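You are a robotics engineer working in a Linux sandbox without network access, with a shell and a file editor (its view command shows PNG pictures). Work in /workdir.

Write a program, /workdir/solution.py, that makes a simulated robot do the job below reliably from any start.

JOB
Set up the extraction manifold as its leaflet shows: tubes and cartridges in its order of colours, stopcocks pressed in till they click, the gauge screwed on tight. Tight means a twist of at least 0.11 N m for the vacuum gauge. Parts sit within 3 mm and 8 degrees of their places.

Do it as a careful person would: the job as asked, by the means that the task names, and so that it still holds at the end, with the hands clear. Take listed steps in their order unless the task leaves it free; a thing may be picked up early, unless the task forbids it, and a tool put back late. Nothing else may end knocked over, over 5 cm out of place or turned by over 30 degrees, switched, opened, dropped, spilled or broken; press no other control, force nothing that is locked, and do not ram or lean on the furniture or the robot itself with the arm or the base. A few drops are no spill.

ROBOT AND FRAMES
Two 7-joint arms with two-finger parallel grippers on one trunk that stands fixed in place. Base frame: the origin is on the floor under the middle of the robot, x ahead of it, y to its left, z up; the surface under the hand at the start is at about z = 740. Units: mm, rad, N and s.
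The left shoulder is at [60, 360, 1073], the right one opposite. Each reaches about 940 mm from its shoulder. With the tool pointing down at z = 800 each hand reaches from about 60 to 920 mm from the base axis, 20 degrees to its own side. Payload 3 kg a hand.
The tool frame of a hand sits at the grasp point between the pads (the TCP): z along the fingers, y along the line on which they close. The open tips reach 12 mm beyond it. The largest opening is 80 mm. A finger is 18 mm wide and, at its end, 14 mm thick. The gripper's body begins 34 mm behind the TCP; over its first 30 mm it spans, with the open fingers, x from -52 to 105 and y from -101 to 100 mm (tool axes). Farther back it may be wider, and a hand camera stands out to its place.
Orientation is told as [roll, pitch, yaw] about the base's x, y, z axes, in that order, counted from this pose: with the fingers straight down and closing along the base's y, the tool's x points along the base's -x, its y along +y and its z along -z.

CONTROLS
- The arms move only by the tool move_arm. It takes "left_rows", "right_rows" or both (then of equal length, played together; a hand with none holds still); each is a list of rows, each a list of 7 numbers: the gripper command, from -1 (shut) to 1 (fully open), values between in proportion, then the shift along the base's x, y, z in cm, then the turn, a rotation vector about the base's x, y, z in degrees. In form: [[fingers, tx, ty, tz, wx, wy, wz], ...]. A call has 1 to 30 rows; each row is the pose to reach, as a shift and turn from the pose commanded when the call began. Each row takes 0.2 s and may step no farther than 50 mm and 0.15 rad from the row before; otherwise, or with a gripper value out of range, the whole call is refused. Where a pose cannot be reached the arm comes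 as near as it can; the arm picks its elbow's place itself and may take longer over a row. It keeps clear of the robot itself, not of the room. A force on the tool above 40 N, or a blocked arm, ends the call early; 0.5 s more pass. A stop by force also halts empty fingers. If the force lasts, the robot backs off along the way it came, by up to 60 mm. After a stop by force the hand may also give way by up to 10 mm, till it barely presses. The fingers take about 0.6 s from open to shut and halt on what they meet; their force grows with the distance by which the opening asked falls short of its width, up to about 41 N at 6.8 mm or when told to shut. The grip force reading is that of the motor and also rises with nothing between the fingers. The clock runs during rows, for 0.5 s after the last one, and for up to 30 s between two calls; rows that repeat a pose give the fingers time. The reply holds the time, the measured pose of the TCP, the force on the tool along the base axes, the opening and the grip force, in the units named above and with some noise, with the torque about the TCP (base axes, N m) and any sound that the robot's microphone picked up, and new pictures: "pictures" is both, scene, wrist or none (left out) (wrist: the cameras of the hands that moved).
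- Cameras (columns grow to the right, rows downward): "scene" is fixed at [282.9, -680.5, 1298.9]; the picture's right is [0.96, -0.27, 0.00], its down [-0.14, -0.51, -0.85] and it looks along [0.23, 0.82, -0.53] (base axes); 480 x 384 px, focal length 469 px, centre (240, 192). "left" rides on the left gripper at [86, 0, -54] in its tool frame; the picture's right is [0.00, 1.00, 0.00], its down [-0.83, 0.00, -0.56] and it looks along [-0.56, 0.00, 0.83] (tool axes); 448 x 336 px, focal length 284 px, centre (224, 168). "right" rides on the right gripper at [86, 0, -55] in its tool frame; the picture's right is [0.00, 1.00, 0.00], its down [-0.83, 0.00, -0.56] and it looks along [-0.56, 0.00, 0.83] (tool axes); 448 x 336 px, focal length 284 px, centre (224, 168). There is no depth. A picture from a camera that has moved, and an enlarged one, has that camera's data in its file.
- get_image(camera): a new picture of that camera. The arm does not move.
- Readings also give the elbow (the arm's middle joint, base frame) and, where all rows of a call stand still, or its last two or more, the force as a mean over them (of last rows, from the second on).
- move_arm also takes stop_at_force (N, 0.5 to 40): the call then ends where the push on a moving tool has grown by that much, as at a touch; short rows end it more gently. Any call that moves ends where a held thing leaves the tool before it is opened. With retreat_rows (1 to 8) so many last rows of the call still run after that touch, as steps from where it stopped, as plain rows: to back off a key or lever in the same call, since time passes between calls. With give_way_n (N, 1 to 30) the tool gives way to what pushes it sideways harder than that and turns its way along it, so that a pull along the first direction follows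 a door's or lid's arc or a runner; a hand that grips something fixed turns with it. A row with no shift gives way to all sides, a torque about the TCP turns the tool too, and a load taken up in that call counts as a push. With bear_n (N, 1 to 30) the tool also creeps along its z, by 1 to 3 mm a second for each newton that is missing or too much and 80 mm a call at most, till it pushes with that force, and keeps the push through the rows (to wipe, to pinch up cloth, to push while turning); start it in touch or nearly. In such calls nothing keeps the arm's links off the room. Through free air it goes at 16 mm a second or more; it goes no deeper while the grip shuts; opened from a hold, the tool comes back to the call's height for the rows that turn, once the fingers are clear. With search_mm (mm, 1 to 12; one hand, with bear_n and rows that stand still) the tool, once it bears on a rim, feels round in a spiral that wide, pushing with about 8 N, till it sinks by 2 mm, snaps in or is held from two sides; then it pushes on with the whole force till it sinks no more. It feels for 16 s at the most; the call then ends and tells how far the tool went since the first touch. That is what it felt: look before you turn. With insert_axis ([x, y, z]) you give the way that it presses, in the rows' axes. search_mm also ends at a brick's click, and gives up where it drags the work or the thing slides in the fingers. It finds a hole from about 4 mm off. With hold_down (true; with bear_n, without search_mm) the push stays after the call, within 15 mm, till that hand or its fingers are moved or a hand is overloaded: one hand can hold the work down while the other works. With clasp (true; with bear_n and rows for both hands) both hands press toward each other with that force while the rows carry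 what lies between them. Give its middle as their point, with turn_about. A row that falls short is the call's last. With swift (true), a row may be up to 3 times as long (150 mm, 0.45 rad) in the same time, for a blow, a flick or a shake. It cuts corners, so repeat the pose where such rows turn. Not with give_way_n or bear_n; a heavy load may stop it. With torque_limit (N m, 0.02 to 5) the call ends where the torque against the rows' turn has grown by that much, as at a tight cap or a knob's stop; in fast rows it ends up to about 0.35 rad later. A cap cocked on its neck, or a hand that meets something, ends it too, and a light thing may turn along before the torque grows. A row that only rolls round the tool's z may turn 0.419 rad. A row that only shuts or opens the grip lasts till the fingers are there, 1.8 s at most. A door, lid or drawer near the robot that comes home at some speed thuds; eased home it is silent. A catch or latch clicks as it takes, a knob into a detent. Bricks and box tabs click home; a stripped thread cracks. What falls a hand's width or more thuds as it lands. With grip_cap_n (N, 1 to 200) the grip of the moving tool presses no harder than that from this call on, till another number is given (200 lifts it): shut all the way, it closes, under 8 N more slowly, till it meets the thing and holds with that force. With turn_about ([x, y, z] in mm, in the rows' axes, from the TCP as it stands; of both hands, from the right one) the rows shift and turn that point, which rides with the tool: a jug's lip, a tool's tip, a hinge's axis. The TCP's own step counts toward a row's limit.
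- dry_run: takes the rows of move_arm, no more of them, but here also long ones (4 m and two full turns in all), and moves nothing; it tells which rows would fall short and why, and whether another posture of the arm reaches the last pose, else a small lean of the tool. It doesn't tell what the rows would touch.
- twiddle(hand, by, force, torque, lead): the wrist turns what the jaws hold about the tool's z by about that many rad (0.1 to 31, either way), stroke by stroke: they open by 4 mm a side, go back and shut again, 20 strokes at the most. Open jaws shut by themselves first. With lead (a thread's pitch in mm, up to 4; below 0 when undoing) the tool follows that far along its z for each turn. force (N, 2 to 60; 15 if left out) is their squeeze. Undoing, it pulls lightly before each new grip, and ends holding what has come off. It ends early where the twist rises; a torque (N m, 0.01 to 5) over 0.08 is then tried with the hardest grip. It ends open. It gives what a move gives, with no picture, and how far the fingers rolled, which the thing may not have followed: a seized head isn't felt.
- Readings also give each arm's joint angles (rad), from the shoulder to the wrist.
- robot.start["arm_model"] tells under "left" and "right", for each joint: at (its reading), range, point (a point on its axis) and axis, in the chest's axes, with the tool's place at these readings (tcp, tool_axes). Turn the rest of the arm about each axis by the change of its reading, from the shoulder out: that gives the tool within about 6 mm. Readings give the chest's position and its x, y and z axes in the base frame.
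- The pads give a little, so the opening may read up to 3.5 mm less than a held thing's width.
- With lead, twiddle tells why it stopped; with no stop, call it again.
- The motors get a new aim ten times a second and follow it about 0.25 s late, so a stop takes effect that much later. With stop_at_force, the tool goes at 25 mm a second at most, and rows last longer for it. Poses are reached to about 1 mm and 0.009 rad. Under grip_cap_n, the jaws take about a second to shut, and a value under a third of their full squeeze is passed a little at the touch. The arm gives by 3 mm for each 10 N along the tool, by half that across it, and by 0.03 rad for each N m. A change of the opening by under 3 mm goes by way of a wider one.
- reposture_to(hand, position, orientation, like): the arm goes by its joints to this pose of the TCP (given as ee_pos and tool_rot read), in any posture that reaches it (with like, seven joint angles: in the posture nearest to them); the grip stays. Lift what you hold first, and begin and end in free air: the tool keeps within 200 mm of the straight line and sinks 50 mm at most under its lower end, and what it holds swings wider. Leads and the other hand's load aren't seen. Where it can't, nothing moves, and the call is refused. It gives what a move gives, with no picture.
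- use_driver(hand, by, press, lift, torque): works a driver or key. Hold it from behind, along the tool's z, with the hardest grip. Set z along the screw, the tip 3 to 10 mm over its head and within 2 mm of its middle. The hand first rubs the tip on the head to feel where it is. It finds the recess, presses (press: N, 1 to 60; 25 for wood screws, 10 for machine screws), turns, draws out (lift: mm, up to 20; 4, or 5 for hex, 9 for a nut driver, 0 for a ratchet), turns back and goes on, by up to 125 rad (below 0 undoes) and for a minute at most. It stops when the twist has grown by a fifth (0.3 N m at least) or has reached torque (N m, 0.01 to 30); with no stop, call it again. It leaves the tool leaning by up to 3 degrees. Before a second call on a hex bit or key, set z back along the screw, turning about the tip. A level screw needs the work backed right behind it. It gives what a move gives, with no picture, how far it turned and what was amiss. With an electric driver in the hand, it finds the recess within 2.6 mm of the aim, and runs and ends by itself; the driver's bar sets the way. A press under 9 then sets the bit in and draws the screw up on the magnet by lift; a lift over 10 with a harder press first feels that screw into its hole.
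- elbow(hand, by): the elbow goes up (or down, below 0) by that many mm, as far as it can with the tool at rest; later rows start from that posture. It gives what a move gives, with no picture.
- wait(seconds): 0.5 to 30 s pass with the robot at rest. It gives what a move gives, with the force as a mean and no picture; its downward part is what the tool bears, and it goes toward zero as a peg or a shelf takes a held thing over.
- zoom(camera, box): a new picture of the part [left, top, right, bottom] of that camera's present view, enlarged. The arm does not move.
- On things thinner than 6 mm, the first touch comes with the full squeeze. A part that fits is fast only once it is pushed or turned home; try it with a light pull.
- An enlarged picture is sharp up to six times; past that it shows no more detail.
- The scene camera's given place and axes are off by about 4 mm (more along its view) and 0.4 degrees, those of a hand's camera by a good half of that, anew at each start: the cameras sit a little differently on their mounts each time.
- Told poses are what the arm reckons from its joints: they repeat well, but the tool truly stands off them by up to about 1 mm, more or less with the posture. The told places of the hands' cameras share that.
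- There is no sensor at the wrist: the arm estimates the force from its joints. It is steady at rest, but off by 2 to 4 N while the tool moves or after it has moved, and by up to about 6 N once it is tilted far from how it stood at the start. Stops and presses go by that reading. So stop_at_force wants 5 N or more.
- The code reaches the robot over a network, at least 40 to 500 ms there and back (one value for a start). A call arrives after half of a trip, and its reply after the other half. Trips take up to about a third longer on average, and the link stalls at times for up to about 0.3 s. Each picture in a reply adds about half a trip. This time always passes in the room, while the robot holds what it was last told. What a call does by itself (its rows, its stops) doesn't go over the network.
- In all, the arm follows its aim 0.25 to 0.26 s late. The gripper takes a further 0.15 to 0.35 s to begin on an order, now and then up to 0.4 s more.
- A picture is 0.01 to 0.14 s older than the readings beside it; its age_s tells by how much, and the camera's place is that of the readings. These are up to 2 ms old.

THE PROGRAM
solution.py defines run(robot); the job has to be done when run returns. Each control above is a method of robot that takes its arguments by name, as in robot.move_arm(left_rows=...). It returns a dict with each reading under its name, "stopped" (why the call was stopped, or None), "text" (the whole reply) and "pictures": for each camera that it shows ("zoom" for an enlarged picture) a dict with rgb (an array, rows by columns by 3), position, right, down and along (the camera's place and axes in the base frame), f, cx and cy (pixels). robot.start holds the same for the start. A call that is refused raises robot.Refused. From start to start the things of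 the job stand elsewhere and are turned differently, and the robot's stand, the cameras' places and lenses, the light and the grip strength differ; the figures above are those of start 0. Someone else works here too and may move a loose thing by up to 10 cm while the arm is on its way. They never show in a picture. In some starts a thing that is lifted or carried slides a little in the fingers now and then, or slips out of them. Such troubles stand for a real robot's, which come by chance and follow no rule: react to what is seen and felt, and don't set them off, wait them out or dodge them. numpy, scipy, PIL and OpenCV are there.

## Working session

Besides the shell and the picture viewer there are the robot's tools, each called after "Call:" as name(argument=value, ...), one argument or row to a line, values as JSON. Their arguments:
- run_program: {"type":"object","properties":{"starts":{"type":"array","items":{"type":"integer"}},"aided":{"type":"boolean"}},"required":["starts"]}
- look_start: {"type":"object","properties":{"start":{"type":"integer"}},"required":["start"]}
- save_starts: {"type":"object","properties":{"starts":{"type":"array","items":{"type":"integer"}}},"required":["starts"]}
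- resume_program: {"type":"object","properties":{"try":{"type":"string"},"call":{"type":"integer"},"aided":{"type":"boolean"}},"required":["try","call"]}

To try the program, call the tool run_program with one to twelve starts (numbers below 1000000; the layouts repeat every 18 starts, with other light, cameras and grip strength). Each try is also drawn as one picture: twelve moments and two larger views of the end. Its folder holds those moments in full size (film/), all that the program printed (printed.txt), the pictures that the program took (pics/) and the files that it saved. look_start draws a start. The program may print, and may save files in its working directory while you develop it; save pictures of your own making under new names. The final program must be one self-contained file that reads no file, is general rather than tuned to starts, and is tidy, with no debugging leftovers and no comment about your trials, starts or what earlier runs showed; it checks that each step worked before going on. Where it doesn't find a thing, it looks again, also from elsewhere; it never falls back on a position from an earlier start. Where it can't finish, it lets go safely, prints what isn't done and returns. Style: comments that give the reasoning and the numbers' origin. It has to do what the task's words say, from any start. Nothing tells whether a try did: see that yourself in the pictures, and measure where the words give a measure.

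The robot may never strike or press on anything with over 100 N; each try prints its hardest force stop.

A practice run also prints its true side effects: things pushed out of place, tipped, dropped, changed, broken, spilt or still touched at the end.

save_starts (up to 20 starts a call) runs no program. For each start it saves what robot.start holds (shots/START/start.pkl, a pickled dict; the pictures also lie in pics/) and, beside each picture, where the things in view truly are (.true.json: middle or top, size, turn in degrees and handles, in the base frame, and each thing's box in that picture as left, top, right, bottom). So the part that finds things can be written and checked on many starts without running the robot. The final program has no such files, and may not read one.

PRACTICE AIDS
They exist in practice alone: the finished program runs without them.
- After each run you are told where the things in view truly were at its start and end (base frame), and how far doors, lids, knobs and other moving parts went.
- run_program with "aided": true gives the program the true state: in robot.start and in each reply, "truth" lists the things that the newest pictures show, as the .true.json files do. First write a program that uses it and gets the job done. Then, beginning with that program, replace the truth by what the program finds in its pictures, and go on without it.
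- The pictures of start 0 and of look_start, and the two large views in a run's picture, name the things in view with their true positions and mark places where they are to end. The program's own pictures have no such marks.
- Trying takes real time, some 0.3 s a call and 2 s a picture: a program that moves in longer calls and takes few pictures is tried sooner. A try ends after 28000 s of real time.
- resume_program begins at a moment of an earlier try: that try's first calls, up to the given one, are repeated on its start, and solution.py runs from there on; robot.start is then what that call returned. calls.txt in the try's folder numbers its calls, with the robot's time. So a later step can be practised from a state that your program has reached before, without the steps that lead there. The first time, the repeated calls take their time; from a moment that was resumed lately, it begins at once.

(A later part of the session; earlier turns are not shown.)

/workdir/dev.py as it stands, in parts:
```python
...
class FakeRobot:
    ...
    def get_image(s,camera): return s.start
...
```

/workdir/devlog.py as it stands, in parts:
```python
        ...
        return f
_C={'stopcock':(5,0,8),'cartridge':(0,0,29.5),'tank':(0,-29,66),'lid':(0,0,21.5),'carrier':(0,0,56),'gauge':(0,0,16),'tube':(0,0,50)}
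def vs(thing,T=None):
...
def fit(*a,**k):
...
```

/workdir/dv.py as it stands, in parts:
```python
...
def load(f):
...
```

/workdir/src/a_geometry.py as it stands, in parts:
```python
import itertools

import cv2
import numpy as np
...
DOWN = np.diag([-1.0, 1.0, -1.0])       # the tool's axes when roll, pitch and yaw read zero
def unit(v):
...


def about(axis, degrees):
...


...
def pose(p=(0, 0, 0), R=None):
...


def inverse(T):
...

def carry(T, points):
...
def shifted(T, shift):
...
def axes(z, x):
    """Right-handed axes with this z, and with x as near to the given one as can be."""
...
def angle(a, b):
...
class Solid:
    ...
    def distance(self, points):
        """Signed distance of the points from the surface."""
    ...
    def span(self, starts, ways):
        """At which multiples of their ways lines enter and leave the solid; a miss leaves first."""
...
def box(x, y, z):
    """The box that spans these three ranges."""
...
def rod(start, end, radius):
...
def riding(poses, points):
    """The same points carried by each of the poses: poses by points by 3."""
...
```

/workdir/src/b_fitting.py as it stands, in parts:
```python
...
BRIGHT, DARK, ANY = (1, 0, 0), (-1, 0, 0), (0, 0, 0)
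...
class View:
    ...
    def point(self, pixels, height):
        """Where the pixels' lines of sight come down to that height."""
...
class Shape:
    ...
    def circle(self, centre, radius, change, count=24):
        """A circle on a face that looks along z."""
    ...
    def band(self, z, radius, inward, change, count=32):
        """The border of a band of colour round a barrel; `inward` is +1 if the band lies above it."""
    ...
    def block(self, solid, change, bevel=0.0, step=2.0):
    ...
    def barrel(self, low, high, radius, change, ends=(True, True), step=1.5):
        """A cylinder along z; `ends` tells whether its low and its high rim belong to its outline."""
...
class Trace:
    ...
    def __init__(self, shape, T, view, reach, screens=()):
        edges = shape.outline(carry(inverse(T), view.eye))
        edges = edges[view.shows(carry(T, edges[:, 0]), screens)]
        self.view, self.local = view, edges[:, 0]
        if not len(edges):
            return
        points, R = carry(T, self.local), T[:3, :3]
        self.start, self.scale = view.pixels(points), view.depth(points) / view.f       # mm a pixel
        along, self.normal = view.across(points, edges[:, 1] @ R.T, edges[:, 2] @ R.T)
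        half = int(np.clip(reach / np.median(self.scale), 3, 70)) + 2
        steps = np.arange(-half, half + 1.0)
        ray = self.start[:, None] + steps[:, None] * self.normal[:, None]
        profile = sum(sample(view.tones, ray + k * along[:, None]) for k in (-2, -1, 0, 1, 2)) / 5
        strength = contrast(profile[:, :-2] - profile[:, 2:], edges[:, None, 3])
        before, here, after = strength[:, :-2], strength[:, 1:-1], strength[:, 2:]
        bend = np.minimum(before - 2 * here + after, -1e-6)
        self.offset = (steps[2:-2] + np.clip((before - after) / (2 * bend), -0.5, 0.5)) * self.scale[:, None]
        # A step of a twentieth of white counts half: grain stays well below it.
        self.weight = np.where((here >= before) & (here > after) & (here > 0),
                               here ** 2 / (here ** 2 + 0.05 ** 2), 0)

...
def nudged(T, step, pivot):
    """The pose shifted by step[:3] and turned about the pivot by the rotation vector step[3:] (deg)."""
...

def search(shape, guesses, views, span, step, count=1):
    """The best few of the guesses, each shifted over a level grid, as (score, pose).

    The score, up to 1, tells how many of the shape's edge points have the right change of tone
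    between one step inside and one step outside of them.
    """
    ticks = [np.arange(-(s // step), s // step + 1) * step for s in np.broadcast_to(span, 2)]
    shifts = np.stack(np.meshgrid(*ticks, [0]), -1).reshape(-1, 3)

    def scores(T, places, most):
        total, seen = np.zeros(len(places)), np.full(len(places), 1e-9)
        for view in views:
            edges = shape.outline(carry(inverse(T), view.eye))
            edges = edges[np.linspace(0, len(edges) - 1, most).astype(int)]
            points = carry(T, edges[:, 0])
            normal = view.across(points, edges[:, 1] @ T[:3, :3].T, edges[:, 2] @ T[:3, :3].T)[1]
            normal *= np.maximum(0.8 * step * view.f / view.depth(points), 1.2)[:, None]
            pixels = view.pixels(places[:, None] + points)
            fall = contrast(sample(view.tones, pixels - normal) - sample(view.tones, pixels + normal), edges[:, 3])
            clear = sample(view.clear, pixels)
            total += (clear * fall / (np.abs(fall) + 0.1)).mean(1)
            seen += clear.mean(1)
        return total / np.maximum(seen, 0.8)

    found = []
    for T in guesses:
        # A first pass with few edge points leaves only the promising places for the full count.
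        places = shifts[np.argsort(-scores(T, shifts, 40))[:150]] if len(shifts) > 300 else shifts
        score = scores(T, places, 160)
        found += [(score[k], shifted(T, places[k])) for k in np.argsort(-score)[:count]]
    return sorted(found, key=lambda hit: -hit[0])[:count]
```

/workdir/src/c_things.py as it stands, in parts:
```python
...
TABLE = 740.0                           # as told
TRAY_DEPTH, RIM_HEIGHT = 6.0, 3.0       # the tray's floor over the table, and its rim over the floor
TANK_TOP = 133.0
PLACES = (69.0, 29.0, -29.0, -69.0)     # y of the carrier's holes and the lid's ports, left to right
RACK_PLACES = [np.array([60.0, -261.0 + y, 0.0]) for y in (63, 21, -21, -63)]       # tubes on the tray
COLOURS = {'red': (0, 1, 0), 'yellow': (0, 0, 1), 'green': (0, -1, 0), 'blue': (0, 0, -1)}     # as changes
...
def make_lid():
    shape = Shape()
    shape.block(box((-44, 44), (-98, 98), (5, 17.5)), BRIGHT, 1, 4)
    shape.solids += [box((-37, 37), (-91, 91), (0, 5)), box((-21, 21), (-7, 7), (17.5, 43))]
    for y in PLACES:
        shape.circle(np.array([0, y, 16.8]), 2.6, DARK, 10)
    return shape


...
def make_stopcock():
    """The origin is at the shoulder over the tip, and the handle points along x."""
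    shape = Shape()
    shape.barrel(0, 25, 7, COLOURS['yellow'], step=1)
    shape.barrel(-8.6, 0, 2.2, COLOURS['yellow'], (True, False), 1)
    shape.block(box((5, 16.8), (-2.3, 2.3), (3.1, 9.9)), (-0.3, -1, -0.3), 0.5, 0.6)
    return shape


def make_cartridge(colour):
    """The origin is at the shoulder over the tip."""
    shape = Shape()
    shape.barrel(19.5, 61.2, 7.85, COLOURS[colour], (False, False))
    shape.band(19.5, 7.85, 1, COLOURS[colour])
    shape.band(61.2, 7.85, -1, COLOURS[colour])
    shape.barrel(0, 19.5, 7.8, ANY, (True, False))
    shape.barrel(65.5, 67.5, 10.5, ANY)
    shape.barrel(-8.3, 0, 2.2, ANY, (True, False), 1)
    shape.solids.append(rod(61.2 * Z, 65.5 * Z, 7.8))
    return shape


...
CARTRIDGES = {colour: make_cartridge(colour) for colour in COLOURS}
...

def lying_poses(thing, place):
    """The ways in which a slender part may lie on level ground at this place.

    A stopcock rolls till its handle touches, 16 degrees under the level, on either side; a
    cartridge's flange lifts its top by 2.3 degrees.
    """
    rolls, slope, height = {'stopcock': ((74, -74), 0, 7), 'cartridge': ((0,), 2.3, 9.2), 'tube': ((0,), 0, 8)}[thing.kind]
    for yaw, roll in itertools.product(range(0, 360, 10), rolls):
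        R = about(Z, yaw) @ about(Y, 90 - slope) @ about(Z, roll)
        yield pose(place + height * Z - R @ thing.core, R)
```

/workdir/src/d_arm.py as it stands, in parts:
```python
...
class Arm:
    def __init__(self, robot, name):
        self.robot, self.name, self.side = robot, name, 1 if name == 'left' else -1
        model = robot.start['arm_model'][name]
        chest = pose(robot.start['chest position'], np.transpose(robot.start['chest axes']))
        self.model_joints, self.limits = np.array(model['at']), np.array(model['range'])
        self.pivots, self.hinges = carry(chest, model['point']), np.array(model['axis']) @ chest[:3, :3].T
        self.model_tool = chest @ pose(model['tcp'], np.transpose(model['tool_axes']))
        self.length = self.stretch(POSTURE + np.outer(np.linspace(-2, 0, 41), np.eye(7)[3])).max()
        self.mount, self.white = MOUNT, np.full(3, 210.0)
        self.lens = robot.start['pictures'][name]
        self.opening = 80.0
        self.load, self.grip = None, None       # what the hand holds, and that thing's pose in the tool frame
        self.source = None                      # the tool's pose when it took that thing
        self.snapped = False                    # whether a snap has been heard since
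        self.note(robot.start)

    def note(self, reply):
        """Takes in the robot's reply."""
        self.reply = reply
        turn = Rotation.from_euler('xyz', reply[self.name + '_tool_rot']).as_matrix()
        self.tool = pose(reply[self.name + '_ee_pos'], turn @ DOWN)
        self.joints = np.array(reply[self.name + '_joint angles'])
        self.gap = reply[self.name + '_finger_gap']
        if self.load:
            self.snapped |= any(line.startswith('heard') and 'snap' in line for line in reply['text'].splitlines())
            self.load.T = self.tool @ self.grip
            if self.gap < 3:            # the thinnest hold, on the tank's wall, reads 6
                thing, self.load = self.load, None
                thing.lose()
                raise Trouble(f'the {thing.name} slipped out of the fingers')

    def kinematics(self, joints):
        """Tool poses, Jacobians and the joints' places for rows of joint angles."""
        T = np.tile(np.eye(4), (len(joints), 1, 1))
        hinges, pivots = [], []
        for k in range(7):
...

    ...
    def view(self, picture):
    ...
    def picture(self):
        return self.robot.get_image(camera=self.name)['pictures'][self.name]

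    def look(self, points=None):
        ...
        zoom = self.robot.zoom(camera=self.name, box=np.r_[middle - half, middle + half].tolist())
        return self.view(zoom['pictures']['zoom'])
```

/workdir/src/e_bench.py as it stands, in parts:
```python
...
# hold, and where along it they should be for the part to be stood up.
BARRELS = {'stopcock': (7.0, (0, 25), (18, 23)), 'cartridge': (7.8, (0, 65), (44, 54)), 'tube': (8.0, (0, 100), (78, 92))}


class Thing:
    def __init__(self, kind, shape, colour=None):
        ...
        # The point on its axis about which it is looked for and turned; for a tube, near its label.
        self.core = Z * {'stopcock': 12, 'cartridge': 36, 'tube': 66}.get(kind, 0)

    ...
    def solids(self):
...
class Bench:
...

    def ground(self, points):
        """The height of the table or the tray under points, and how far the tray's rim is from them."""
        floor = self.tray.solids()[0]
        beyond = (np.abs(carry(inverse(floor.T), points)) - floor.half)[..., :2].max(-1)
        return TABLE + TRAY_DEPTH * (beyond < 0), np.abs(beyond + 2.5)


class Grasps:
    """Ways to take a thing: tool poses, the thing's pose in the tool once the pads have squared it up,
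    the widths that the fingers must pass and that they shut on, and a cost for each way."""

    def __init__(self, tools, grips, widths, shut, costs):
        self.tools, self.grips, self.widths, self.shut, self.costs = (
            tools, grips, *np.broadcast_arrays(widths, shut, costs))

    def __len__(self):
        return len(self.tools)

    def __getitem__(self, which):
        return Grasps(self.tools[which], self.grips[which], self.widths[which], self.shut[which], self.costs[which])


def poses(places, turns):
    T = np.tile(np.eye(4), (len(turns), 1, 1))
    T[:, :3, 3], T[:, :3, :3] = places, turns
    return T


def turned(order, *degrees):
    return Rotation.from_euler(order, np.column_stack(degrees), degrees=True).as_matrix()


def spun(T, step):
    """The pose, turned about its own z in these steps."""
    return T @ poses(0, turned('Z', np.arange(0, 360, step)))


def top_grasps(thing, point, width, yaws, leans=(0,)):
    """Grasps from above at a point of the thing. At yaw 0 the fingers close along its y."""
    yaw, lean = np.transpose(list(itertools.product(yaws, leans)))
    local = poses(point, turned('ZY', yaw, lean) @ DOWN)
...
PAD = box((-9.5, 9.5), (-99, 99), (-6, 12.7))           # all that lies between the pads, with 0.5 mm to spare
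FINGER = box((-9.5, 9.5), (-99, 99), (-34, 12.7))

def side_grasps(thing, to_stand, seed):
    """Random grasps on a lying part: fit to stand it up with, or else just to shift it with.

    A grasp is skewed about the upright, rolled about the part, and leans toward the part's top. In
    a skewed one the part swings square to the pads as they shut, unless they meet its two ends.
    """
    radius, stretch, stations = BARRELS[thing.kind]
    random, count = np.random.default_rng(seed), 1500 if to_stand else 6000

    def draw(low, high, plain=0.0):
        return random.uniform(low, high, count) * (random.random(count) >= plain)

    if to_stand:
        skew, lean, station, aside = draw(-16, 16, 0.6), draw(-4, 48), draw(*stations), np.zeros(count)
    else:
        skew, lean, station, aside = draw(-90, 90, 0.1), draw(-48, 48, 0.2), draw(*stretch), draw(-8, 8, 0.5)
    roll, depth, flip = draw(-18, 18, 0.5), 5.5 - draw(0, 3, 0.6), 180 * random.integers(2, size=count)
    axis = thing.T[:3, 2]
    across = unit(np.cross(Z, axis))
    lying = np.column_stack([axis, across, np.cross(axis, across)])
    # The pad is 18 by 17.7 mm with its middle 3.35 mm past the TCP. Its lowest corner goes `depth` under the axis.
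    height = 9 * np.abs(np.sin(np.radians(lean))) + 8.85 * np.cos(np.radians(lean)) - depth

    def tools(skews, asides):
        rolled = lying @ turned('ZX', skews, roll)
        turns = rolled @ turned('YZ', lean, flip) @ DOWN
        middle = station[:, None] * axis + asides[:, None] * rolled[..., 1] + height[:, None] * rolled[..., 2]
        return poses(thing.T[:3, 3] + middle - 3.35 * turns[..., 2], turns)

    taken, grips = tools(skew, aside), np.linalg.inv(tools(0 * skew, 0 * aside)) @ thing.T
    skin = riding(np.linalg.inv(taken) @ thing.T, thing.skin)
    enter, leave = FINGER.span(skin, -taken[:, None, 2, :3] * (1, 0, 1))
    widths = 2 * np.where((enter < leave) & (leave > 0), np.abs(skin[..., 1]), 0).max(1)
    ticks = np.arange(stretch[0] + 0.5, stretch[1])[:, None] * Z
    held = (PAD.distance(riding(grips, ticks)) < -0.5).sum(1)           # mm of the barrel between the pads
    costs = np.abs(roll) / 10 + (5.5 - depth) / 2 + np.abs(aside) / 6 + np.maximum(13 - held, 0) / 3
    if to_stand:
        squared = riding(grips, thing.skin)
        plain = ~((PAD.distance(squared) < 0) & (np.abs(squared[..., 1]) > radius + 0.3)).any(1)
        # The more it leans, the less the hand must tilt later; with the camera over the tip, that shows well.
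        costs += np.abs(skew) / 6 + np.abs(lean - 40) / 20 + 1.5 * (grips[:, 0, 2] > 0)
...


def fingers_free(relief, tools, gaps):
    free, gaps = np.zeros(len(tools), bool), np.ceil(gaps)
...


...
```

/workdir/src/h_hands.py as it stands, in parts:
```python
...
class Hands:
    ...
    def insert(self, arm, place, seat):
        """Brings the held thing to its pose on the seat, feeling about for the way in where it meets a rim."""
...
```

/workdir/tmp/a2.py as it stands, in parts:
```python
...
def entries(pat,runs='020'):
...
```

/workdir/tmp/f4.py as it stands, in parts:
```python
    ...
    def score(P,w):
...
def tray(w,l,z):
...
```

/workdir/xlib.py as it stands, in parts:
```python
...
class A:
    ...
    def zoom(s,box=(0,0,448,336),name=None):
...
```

View /workdir/tmp/a1.png

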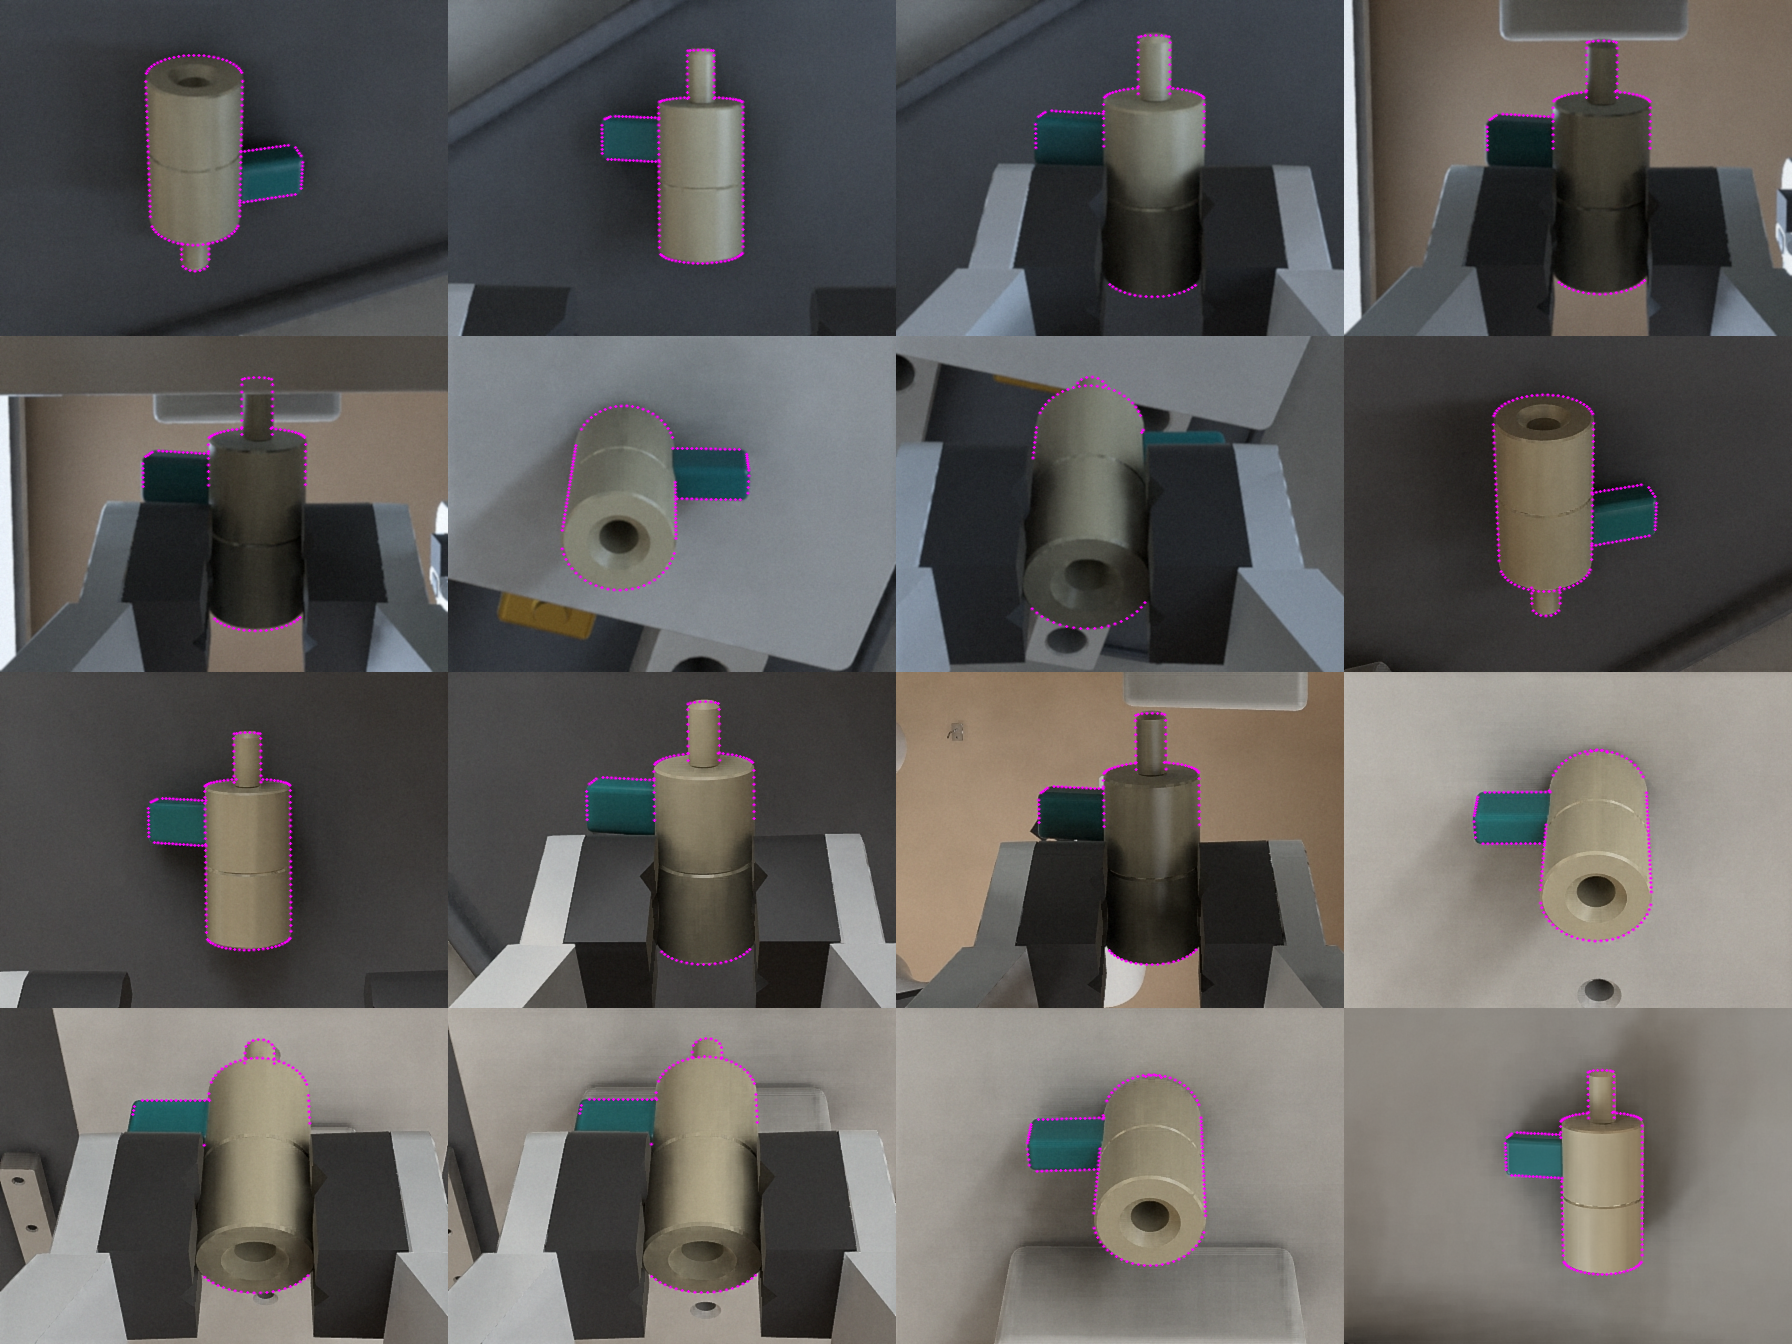

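```bash
cd /workdir && cp -r src src_020 && python - <<'EOF'
import re
def sub(f,a,b,n=1):
    s=open(f).read(); assert s.count(a)>=1,(f,a); assert n is None or s.count(a)==n,(f,a,s.count(a)); open(f,'w').write(s.replace(a,b))
c='src/c_things.py'
sub(c,"""    shape.block(box((-44, 44), (-98, 98), (5, 17.5)), BRIGHT, 1, 4)
    shape.solids += [box((-37, 37), (-91, 91), (0, 5)), box((-21, 21), (-7, 7), (17.5, 43))]
    for y in PLACES:
        shape.circle(np.array([0, y, 16.8]), 2.6, DARK, 10)
""","""    shape.block(box((-44, 44), (-98, 98), (PLUG, LID_TOP)), BRIGHT, 1, 4)
    shape.solids += [box((-37, 37), (-91, 91), (0, PLUG)), box((-21, 21), (-7, 7), (LID_TOP, 43))]
    for y in PLACES:
        shape.circle(np.array([0, y, LID_TOP - 0.7]), 2.6, DARK, 10)
""")
sub(c,"TANK_TOP = 133.0\n","TANK_TOP = 133.0\nPLUG, LID_TOP = 7.0, 19.3               # how deep the lid goes into the tank, and where its ports begin\n")
sub(c,"shape.barrel(-8.6, 0, 2.2, COLOURS['yellow']","shape.barrel(-8.8, 0, 2.2, COLOURS['yellow']")
sub(c,"""    shape.barrel(19.5, 61.2, 7.85, COLOURS[colour], (False, False))
    shape.band(19.5, 7.85, 1, COLOURS[colour])
    shape.band(61.2, 7.85, -1, COLOURS[colour])
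    shape.barrel(0, 19.5, 7.8, ANY, (True, False))
    shape.barrel(65.5, 67.5, 10.5, ANY)
    shape.barrel(-8.3, 0, 2.2, ANY, (True, False), 1)
    shape.solids.append(rod(61.2 * Z, 65.5 * Z, 7.8))
""","""    shape.barrel(18, 60, 7.8, COLOURS[colour], (False, False))
    shape.band(18, 7.8, 1, COLOURS[colour])
    shape.band(60, 7.8, -1, COLOURS[colour])
    shape.barrel(0, 18, 7.75, ANY, (True, False), 1.2)
    shape.barrel(64, 66, 10.5, ANY)
    shape.barrel(-9.8, 0, 2.2, ANY, (True, False), 0.8)
    shape.solids.append(rod(60 * Z, 64 * Z, 7.75))
""")
EOF
sed -i "s/'cartridge':(0,0,29.5)/'cartridge':(0,0,28)/" devlog.py
cat > tmp/a4.py <<'EOF'
from a2 import *
import time
def grip(th,T0,view,tool,grip_,mode):
    basis=axes(T0[:3,2],np.cross(tool[:3,1],T0[:3,2])); pivot=carry(inverse(T0)@tool,3.35*Z); fits=[]
    if mode==0:
        for reach,slide,swing in((2,1,2),(7,4,8)):
            fits.append(fit(th.shape,T0,[view],reach,(slide,.4,slide,.7,swing,15 if th.kind=='stopcock' else .7),basis,(),pivot,4))
        return fits[fits[1][1]>fits[0][1]+.08]
    for sw in (0,-5,5):
      for reach in (2,5):
        G=nudged(T0,np.r_[0,0,0,sw*basis[:,1]],carry(T0,pivot))
        T,q=fit(th.shape,G,[view],reach,(2,.4,2,.7,4,15 if th.kind=='stopcock' else .7),basis,(),pivot,4)
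        fits.append((T,q-.004*angle(T[:3,2],T0[:3,2])-.005*np.linalg.norm(carry(T,pivot)-carry(T0,pivot))))
    return max(fits,key=lambda f:f[1])
for f,err,tilt,tt in entries('grip .*cartridge'):
    if np.abs(err).max()>10: continue
    th,T0,T,V,A,S=load(f); true=carry(T,(0,0,29.5))-err; T0=T0@pose(1.5*Z); v=V[0]
    B=axes(T0[:3,2],np.cross(A[0][1][:3,1],T0[:3,2])); s=f[-25:-9]+f' tt {tt:3d} old {(err@B).round(1)} {tilt}'
    for m in(0,1):
        T,q=grip(th,T0,v,A[0][1],A[0][2],m); s+=f' | {q:.2f} {((carry(T,(0,0,28))-true)@B).round(1)} {angle(T[:3,2],Z):.0f}'
    print(s)
EOF
cd tmp && time python a4.py
```

```text
20_start12/v0470 tt  88 old [ 0.2 -0.2  0.5] 88 | 0.65 [ 0.2 -0.2  0.4] 88 | 0.65 [ 0.2 -0.2  0.4] 88
20_start12/v0473 tt   0 old [0.1 0.2 0.2] 0 | 0.57 [0.1 0.1 0.1] 1 | 0.57 [-0.   0.1  0.1] 1
20_start12/v0506 tt  88 old [ 0.9 -0.1  0.4] 86 | 0.63 [-0.3 -0.1  0. ] 89 | 0.63 [-0.3 -0.1  0.1] 89
20_start12/v0519 tt  88 old [ 1.6 -0.3 -0. ] 87 | 0.69 [-0.1 -0.3 -0.5] 89 | 0.68 [-0.1 -0.3 -0.5] 89
20_start12/v0522 tt   2 old [0.1 0.1 0.3] 3 | 0.66 [0.1 0.1 0.2] 2 | 0.66 [-0.   0.1  0.2] 3
20_start12/v0526 tt   1 old [0.1 0.3 0. ] 0 | 0.66 [-0.3  0.3 -0.1] 1 | 0.66 [-0.2  0.3 -0.1] 0
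20_start12/v0536 tt   1 old [ 0.9  0.3 -0.4] 1 | 0.67 [ 0.9  0.3 -0.5] 1 | 0.67 [ 0.8  0.3 -0.5] 1
20_start12/v0554 tt  88 old [ 0.6  0.2 -0.6] 88 | 0.57 [ 0.6  0.3 -0.7] 89 | 0.58 [ 0.5  0.3 -0.7] 89
20_start12/v0557 tt   0 old [-0.3  0.2 -0.3] 1 | 0.51 [-0.3  0.2 -0.4] 1 | 0.51 [-0.4  0.2 -0.4] 1
20_start12/v0561 tt   1 old [-0.9 -0.7 -0.2] 1 | 0.54 [-0.6 -0.7 -0.2] 1 | 0.53 [-0.7 -0.7 -0.2] 2
20_start12/v0571 tt   1 old [0.1 0.4 0.4] 1 | 0.52 [0.3 0.4 0.3] 1 | 0.56 [-1.2  0.4  0. ] 3
20_start15/v0297 tt  88 old [ 0.  -0.7  0.6] 87 | 0.64 [-0.3 -0.7  0.4] 88 | 0.64 [-0.5 -0.7  0.4] 88
20_start15/v0300 tt   2 old [-0.2  0.   0.1] 1 | 0.67 [-0.6  0.1 -0.1] 2 | 0.67 [-0.6  0.1 -0.1] 3
20_start15/v0319 tt  97 old [ 3.7 -0.6  0.7] 97 | 0.79 [-0.8 -0.4 -0.1] 99 | 0.72 [-0.1 -0.4 -0.2] 99
20_start15/v0322 tt   1 old [ 4.  -0.9  1. ] 0 | 0.57 [ 1.5 -0.8  0.1] 3 | 0.59 [ 0.7 -0.7  0.1] 3
20_start15/v0326 tt   1 old [ 3.8 -0.4  0.7] 1 | 0.57 [ 2.1 -0.3  0.2] 2 | 0.58 [ 0.7 -0.3 -0. ] 2
20_start15/v0336 tt   0 old [ 2.9  0.1 -0. ] 1 | 0.68 [ 0.5  0.2 -0.5] 2 | 0.65 [ 0.9  0.2 -0.5] 2
20_start15/v0349 tt   1 old [ 3.7 -0.2  0.8] 1 | 0.65 [ 1.8 -0.2 -0.3] 2 | 0.66 [ 0.9 -0.1 -0.2] 1
020_start2/v0384 tt  84 old [ 2.1 -0.7  0.7] 79 | 0.77 [-0.2 -0.8  0.1] 83 | 0.79 [-0.4 -0.8  0.2] 84
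020_start2/v0386 tt   5 old [ 3.  -0.3  0.8] 0 | 0.59 [ 1.1 -0.4  0.3] 4 | 0.60 [ 0.8 -0.3  0.3] 5
020_start2/v0390 tt   5 old [-1.6 -0.1 -0.4] 8 | 0.64 [ 0.7 -0.1 -0.2] 4 | 0.69 [ 0.2 -0.1 -0.2] 6
020_start2/v0400 tt   2 old [-0.6 -0.3  0.2] 1 | 0.65 [-0.4 -0.3  0.1] 1 | 0.63 [-0.5 -0.3  0.1] 1
020_start2/v0434 tt  88 old [ 0.3 -0.3  0.8] 88 | 0.80 [ 0.3 -0.3  0.7] 89 | 0.80 [ 0.3 -0.3  0.7] 89
020_start2/v0438 tt   0 old [-0.8 -0.2 -0.1] 0 | 0.68 [-0.6 -0.2 -0.2] 0 | 0.68 [-0.6 -0.2 -0.2] 1
020_start2/v0442 tt   0 old [-0.   0.4  0.1] 1 | 0.65 [ 0.1  0.3 -0. ] 0 | 0.64 [ 0.2  0.3 -0. ] 0
020_start2/v0452 tt   0 old [-0.1 -0.   0. ] 0 | 0.65 [ 0.1 -0.1 -0.1] 0 | 0.65 [ 0.2 -0.1 -0.1] 0
020_start2/v0474 tt  88 old [ 1.2 -0.   0.6] 87 | 0.79 [ 1.1 -0.   0.5] 87 | 0.78 [ 1.  -0.   0.5] 88
020_start2/v0478 tt   1 old [ 0.2 -0.   0.5] 0 | 0.73 [ 0.1 -0.   0.4] 0 | 0.72 [ 0.  -0.   0.5] 0
020_start2/v0482 tt   0 old [ 0.2 -0.2 -0.1] 0 | 0.68 [-0.8 -0.2 -0.2] 1 | 0.72 [-1.5 -0.2  0.1] 2
020_start2/v0503 tt  88 old [ 0.5 -0.1  0.7] 87 | 0.63 [ 0.6 -0.1  0.6] 87 | 0.63 [ 0.6 -0.1  0.6] 87
020_start2/v0507 tt   1 old [1.5 0.2 0.1] 1 | 0.64 [-0.1  0.2 -0.4] 0 | 0.66 [-0.2  0.2 -0.4] 1
020_start2/v0511 tt   2 old [ 0.1 -0.4  0.2] 2 | 0.70 [ 0.2 -0.4  0.1] 2 | 0.69 [ 0.1 -0.4  0.1] 2
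020_start2/v0521 tt   1 old [-0.4  0.1  0. ] 0 | 0.69 [-0.5  0.1 -0.1] 0 | 0.69 [-0.5  0.1 -0.1] 1
020_start2/v0534 tt   1 old [-0.  -0.2 -0.5] 1 | 0.67 [-0.  -0.2 -0.6] 1 | 0.67 [-0.1 -0.2 -0.6] 1
020_start2/v0568 tt  88 old [1.2 0.1 0.5] 87 | 0.72 [1.5 0.  0.3] 87 | 0.72 [1.6 0.  0.3] 87
020_start2/v0573 tt   1 old [ 1.  -0.3 -0.2] 2 | 0.67 [ 0.  -0.2 -0.6] 1 | 0.66 [ 0.1 -0.2 -0.6] 2
020_start2/v0577 tt   3 old [-0.1  0.3 -0.8] 2 | 0.64 [ 0.2  0.3 -1. ] 2 | 0.64 [ 0.2  0.3 -1. ] 3
real	0m5.573s
user	0m5.620s
sys	0m0.068s
```

```bash
cd /workdir && cat > ed.py <<'EOF'
def sub(f,a,b,n=1):
    f='/workdir/src/'+[x for x in __import__('os').listdir('/workdir/src') if x.startswith(f)][0] if len(f)==1 else f
    s=open(f).read(); assert s.count(a)>=1,(f,a); assert n is None or s.count(a)==n,(f,a,s.count(a)); open(f,'w').write(s.replace(a,b))
def between(f,a,b,new):
    """replace from the start of a up to (not including) b; b=None: to the end"""
    f='/workdir/src/'+[x for x in __import__('os').listdir('/workdir/src') if x.startswith(f)][0] if len(f)==1 else f
    s=open(f).read(); assert s.count(a)==1,(f,a,s.count(a)); i=s.index(a); j=len(s) if b is None else s.index(b,i+len(a)); open(f,'w').write(s[:i]+new+s[j:])
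EOF
python - <<'EOF'
from ed import *
sub('a','import itertools\n','import itertools\nimport re\n')
# ---- fitting
sub('b','''def search(shape, guesses, views, span, step, count=1):
    """The best few of the guesses, each shifted over a level grid, as (score, pose).
''','''def search(shape, guesses, views, span, step):
    """Each guess, shifted to its best place on a level grid, as (score, pose) and the best first.
''')
sub('b','''            edges = edges[np.linspace(0, len(edges) - 1, most).astype(int)]
''','''            if not len(edges):
                continue
            edges = edges[np.linspace(0, len(edges) - 1, most).astype(int)]
''')
sub('b','''        found += [(score[k], shifted(T, places[k])) for k in np.argsort(-score)[:count]]
    return sorted(found, key=lambda hit: -hit[0])[:count]
''','''        found.append((score.max(), shifted(T, places[score.argmax()])))
    return sorted(found, key=lambda hit: -hit[0])
''')
# ---- things
between('c','\n\ndef lying_poses',None,'')
# ---- arm
sub('d','''        self.snapped = False                    # whether a snap has been heard since
''','''        self.clicks = 0                         # stopcocks heard to snap in, less those heard to pop loose
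''')
between('d','''        if self.load:
            self.snapped |=''','''                thing, self.load = self.load, None''','''        self.listen(reply)
        if self.load:
            self.load.T = self.tool @ self.grip
            if self.gap < 3 or 'left the tool' in (reply['stopped'] or ''):         # the thinnest hold reads 6
''')
sub('d','''    def kinematics(self, joints):''','''    def listen(self, reply):
        sounds = re.findall(r'\\w+', ' '.join(re.findall(r'^heard.*', reply['text'], re.MULTILINE)))
        self.clicks += sounds.count('snap') - sounds.count('pop')
        return reply

    def kinematics(self, joints):''')
sub('d',"return self.robot.get_image(camera=self.name)['pictures'][self.name]","return self.listen(self.robot.get_image(camera=self.name))['pictures'][self.name]")
sub('d',"return self.view(zoom['pictures']['zoom'])","return self.view(self.listen(zoom)['pictures']['zoom'])")
# ---- bench
sub('e',"""BARRELS = {'stopcock': (7.0, (0, 25), (18, 23)), 'cartridge': (7.8, (0, 65), (44, 54)), 'tube': (8.0, (0, 100), (78, 92))}
""","""BARRELS = {'stopcock': (7.0, (0, 25), (18, 23)), 'cartridge': (7.8, (0, 64), (42, 52)),
           'tube': (8.0, (0, 100), (78, 92))}
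""")
sub('e',"'cartridge': 36,","'cartridge': 35,")
between('e','    def ground(self, points):','class Grasps','''    def ground(self, points):
        """The height of what a part would lie on at these points: table, tray, rim or the closed lid."""
        heights = np.full(np.shape(points)[:-1], TABLE)
        for solid in self.tray.solids()[:5] + self.lid.solids()[:self.lid.placed]:
            enter, leave = solid.span(points * (X + Y), Z)
            heights = np.where(enter < leave, np.maximum(heights, leave), heights)
        return heights

    def level(self, points):
        """Whether the ground is equally high under all of the points, or under each row of them."""
        return np.ptp(self.ground(points), axis=-1) < 1

    def resting(self, part, T, off_balance=0.0):
        """The pose of a lying part once it has sunk until its middle is as low as the ground allows.

        Across the tray's rim it may have tipped either way; `off_balance` moves that middle along it.
        """
        rods = [solid for solid in part.bulk if solid.round]
        stations = np.concatenate([solid.T[2, 3] + solid.half[2] * np.linspace(-1, 1, 12) for solid in rods])
        balance = (stations.min() + stations.max()) / 2 + off_balance
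        middle, way = carry(T, balance * Z), unit(T[:3, 2] * (X + Y))
        ground = self.ground(middle + np.outer(stations - balance, way))
        ground[ground > self.ground(middle) + 10] = TABLE           # beside the lid, not on it
        slopes = np.radians(np.arange(-20, 20.1, 0.4))
        least = ground + np.repeat([solid.half[0] for solid in rods], 12)
        heights = (least - np.outer(slopes, stations - balance)).max(1)
        k = (heights + 0.01 * np.abs(slopes)).argmin()
        R = about(np.cross(way, Z), np.degrees(slopes[k] - np.arcsin(T[2, 2]))) @ T[:3, :3]
        return pose(np.r_[middle[:2], heights[k]] - balance * R[:, 2], R)

    def lying_poses(self, part, point):
        """The ways in which a slender part may lie at this point.

        A stopcock rolls till its handle touches, 16 degrees under the level, on either side.
        """
        for yaw, roll in itertools.product(range(0, 360, 10), (74, -74) if part.kind == 'stopcock' else (0,)):
            R = about(Z, yaw) @ about(Y, 90) @ about(Z, roll)
            yield self.resting(part, pose(point - R @ part.core, R))


''')
between('e','def side_grasps(','def fingers_free','''def side_grasps(thing, to_stand, seed):
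    """Random grasps on a lying part: fit to stand it up with, or else just to shift it with.

    A grasp is skewed about the upright, rolled about the part, and leans toward the part's top. In
    a skewed one the part swings square to the pads as they shut, unless they meet its two ends.
    """
    radius, stretch, stations = BARRELS[thing.kind]
    random, count = np.random.default_rng(seed), 1200 if to_stand else 8000

    def draw(low, high, plain=0.0):
        return random.uniform(low, high, count) * (random.random(count) >= plain)

    if to_stand:        # with the camera over the tip, so that it shows the tip going in
        skew, lean, station = draw(-16, 16, 0.6), draw(-4, 48), draw(*stations)
        aside = flip = np.zeros(count)
    else:               # a tenth each are square to the part and along it
        skew, lean, station = draw(-110, 110, 0.1).clip(-90, 90), draw(-48, 48, 0.2), draw(*stretch)
        aside, flip = draw(-8, 8, 0.5), 180 * random.integers(2, size=count)
    roll, depth = draw(-18, 18, 0.5), 5.5 - draw(0, 3, 0.6)
    axis = thing.T[:3, 2]
    across = unit(np.cross(Z, axis))
    lying = np.column_stack([axis, across, np.cross(axis, across)])
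    # The pad is 18 by 17.7 mm with its middle 3.35 mm past the TCP. Its lowest corner goes `depth` under the axis.
    height = 9 * np.abs(np.sin(np.radians(lean))) + 8.85 * np.cos(np.radians(lean)) - depth

    def tools(skews, asides):
        rolled = lying @ turned('ZX', skews, roll)
        turns = rolled @ turned('YZ', -lean if to_stand and False else lean, flip) @ DOWN
        middle = station[:, None] * axis + asides[:, None] * rolled[..., 0] + height[:, None] * rolled[..., 2]
        return poses(thing.T[:3, 3] + middle - 3.35 * turns[..., 2], turns)

    taken, grips = tools(skew, aside), np.linalg.inv(tools(0 * skew, 0 * aside)) @ thing.T
    # The fingers are centred on all that they must pass on their way down.
    skin = riding(np.linalg.inv(taken) @ thing.T, thing.skin)
    enter, leave = FINGER.span(skin, -taken[:, None, 2, :3] * (1, 0, 1))
    low, high = (sign * np.where((enter < leave) & (leave > 0), sign * skin[..., 1], 0).max(1) for sign in (-1, 1))
    taken[:, :3, 3] += taken[:, :3, 1] * (low + high)[:, None] / 2
    ticks = np.arange(stretch[0] + 0.5, stretch[1])[:, None] * Z
    held = (PAD.distance(riding(grips, ticks)) < -0.5).sum(1)           # mm of the barrel between the pads
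    costs = np.abs(roll) / 10 + (5.5 - depth) / 2 + np.abs(aside) / 6 + np.maximum(13 - held, 0) / 3
    if to_stand:
        squared = riding(grips, thing.skin)
        plain = ~((PAD.distance(squared) < 0) & (np.abs(squared[..., 1]) > radius + 0.3)).any(1)
        costs += np.abs(skew) / 6 + np.abs(lean - 40) / 20          # the more it leans, the less the hand tilts later
        return Grasps(taken, grips, high - low, 2 * radius, costs)[plain & (held >= 7)]
    costs += np.abs(skew) / 25 + np.abs(lean) / 40 + np.abs(station - np.mean(stretch)) / 15
    return Grasps(taken, grips, high - low, 2 * radius, costs)[held >= 7]


''')
sub('e',"-lean if to_stand and False else lean","lean")
EOF
cat > tmp/a5.py <<'EOF'
import sys; sys.path.insert(0,'/workdir')
from dev import *
th=Thing('cartridge',CARTRIDGES['red'],'red'); th.T=pose((500,0,755),about(Y,90))
g=side_grasps(th,True,0); print(len(g),(g.grips[:,0,2]>0).mean()); print(g.tools[0],g.grips[0])
EOF
python tmp/a5.py; grep -n "aside" src_020/e_bench.py
```

```text
1157 0.0
[[ -0.96   0.    -0.29 552.57]
 [  0.     1.     0.     0.  ]
 [  0.29   0.    -0.96 764.45]
 [  0.     0.     0.     1.  ]] [[-0.29  0.   -0.96 47.59]
 [ 0.    1.    0.    0.  ]
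 [ 0.96  0.   -0.29 24.24]
 [ 0.    0.    0.    1.  ]]
143:        skew, lean, station, aside = draw(-16, 16, 0.6), draw(-4, 48), draw(*stations), np.zeros(count)
145:        skew, lean, station, aside = draw(-90, 90, 0.1), draw(-48, 48, 0.2), draw(*stretch), draw(-8, 8, 0.5)
153:    def tools(skews, asides):
156:        middle = station[:, None] * axis + asides[:, None] * rolled[..., 1] + height[:, None] * rolled[..., 2]
159:    taken, grips = tools(skew, aside), np.linalg.inv(tools(0 * skew, 0 * aside)) @ thing.T
165:    costs = np.abs(roll) / 10 + (5.5 - depth) / 2 + np.abs(aside) / 6 + np.maximum(13 - held, 0) / 3
```

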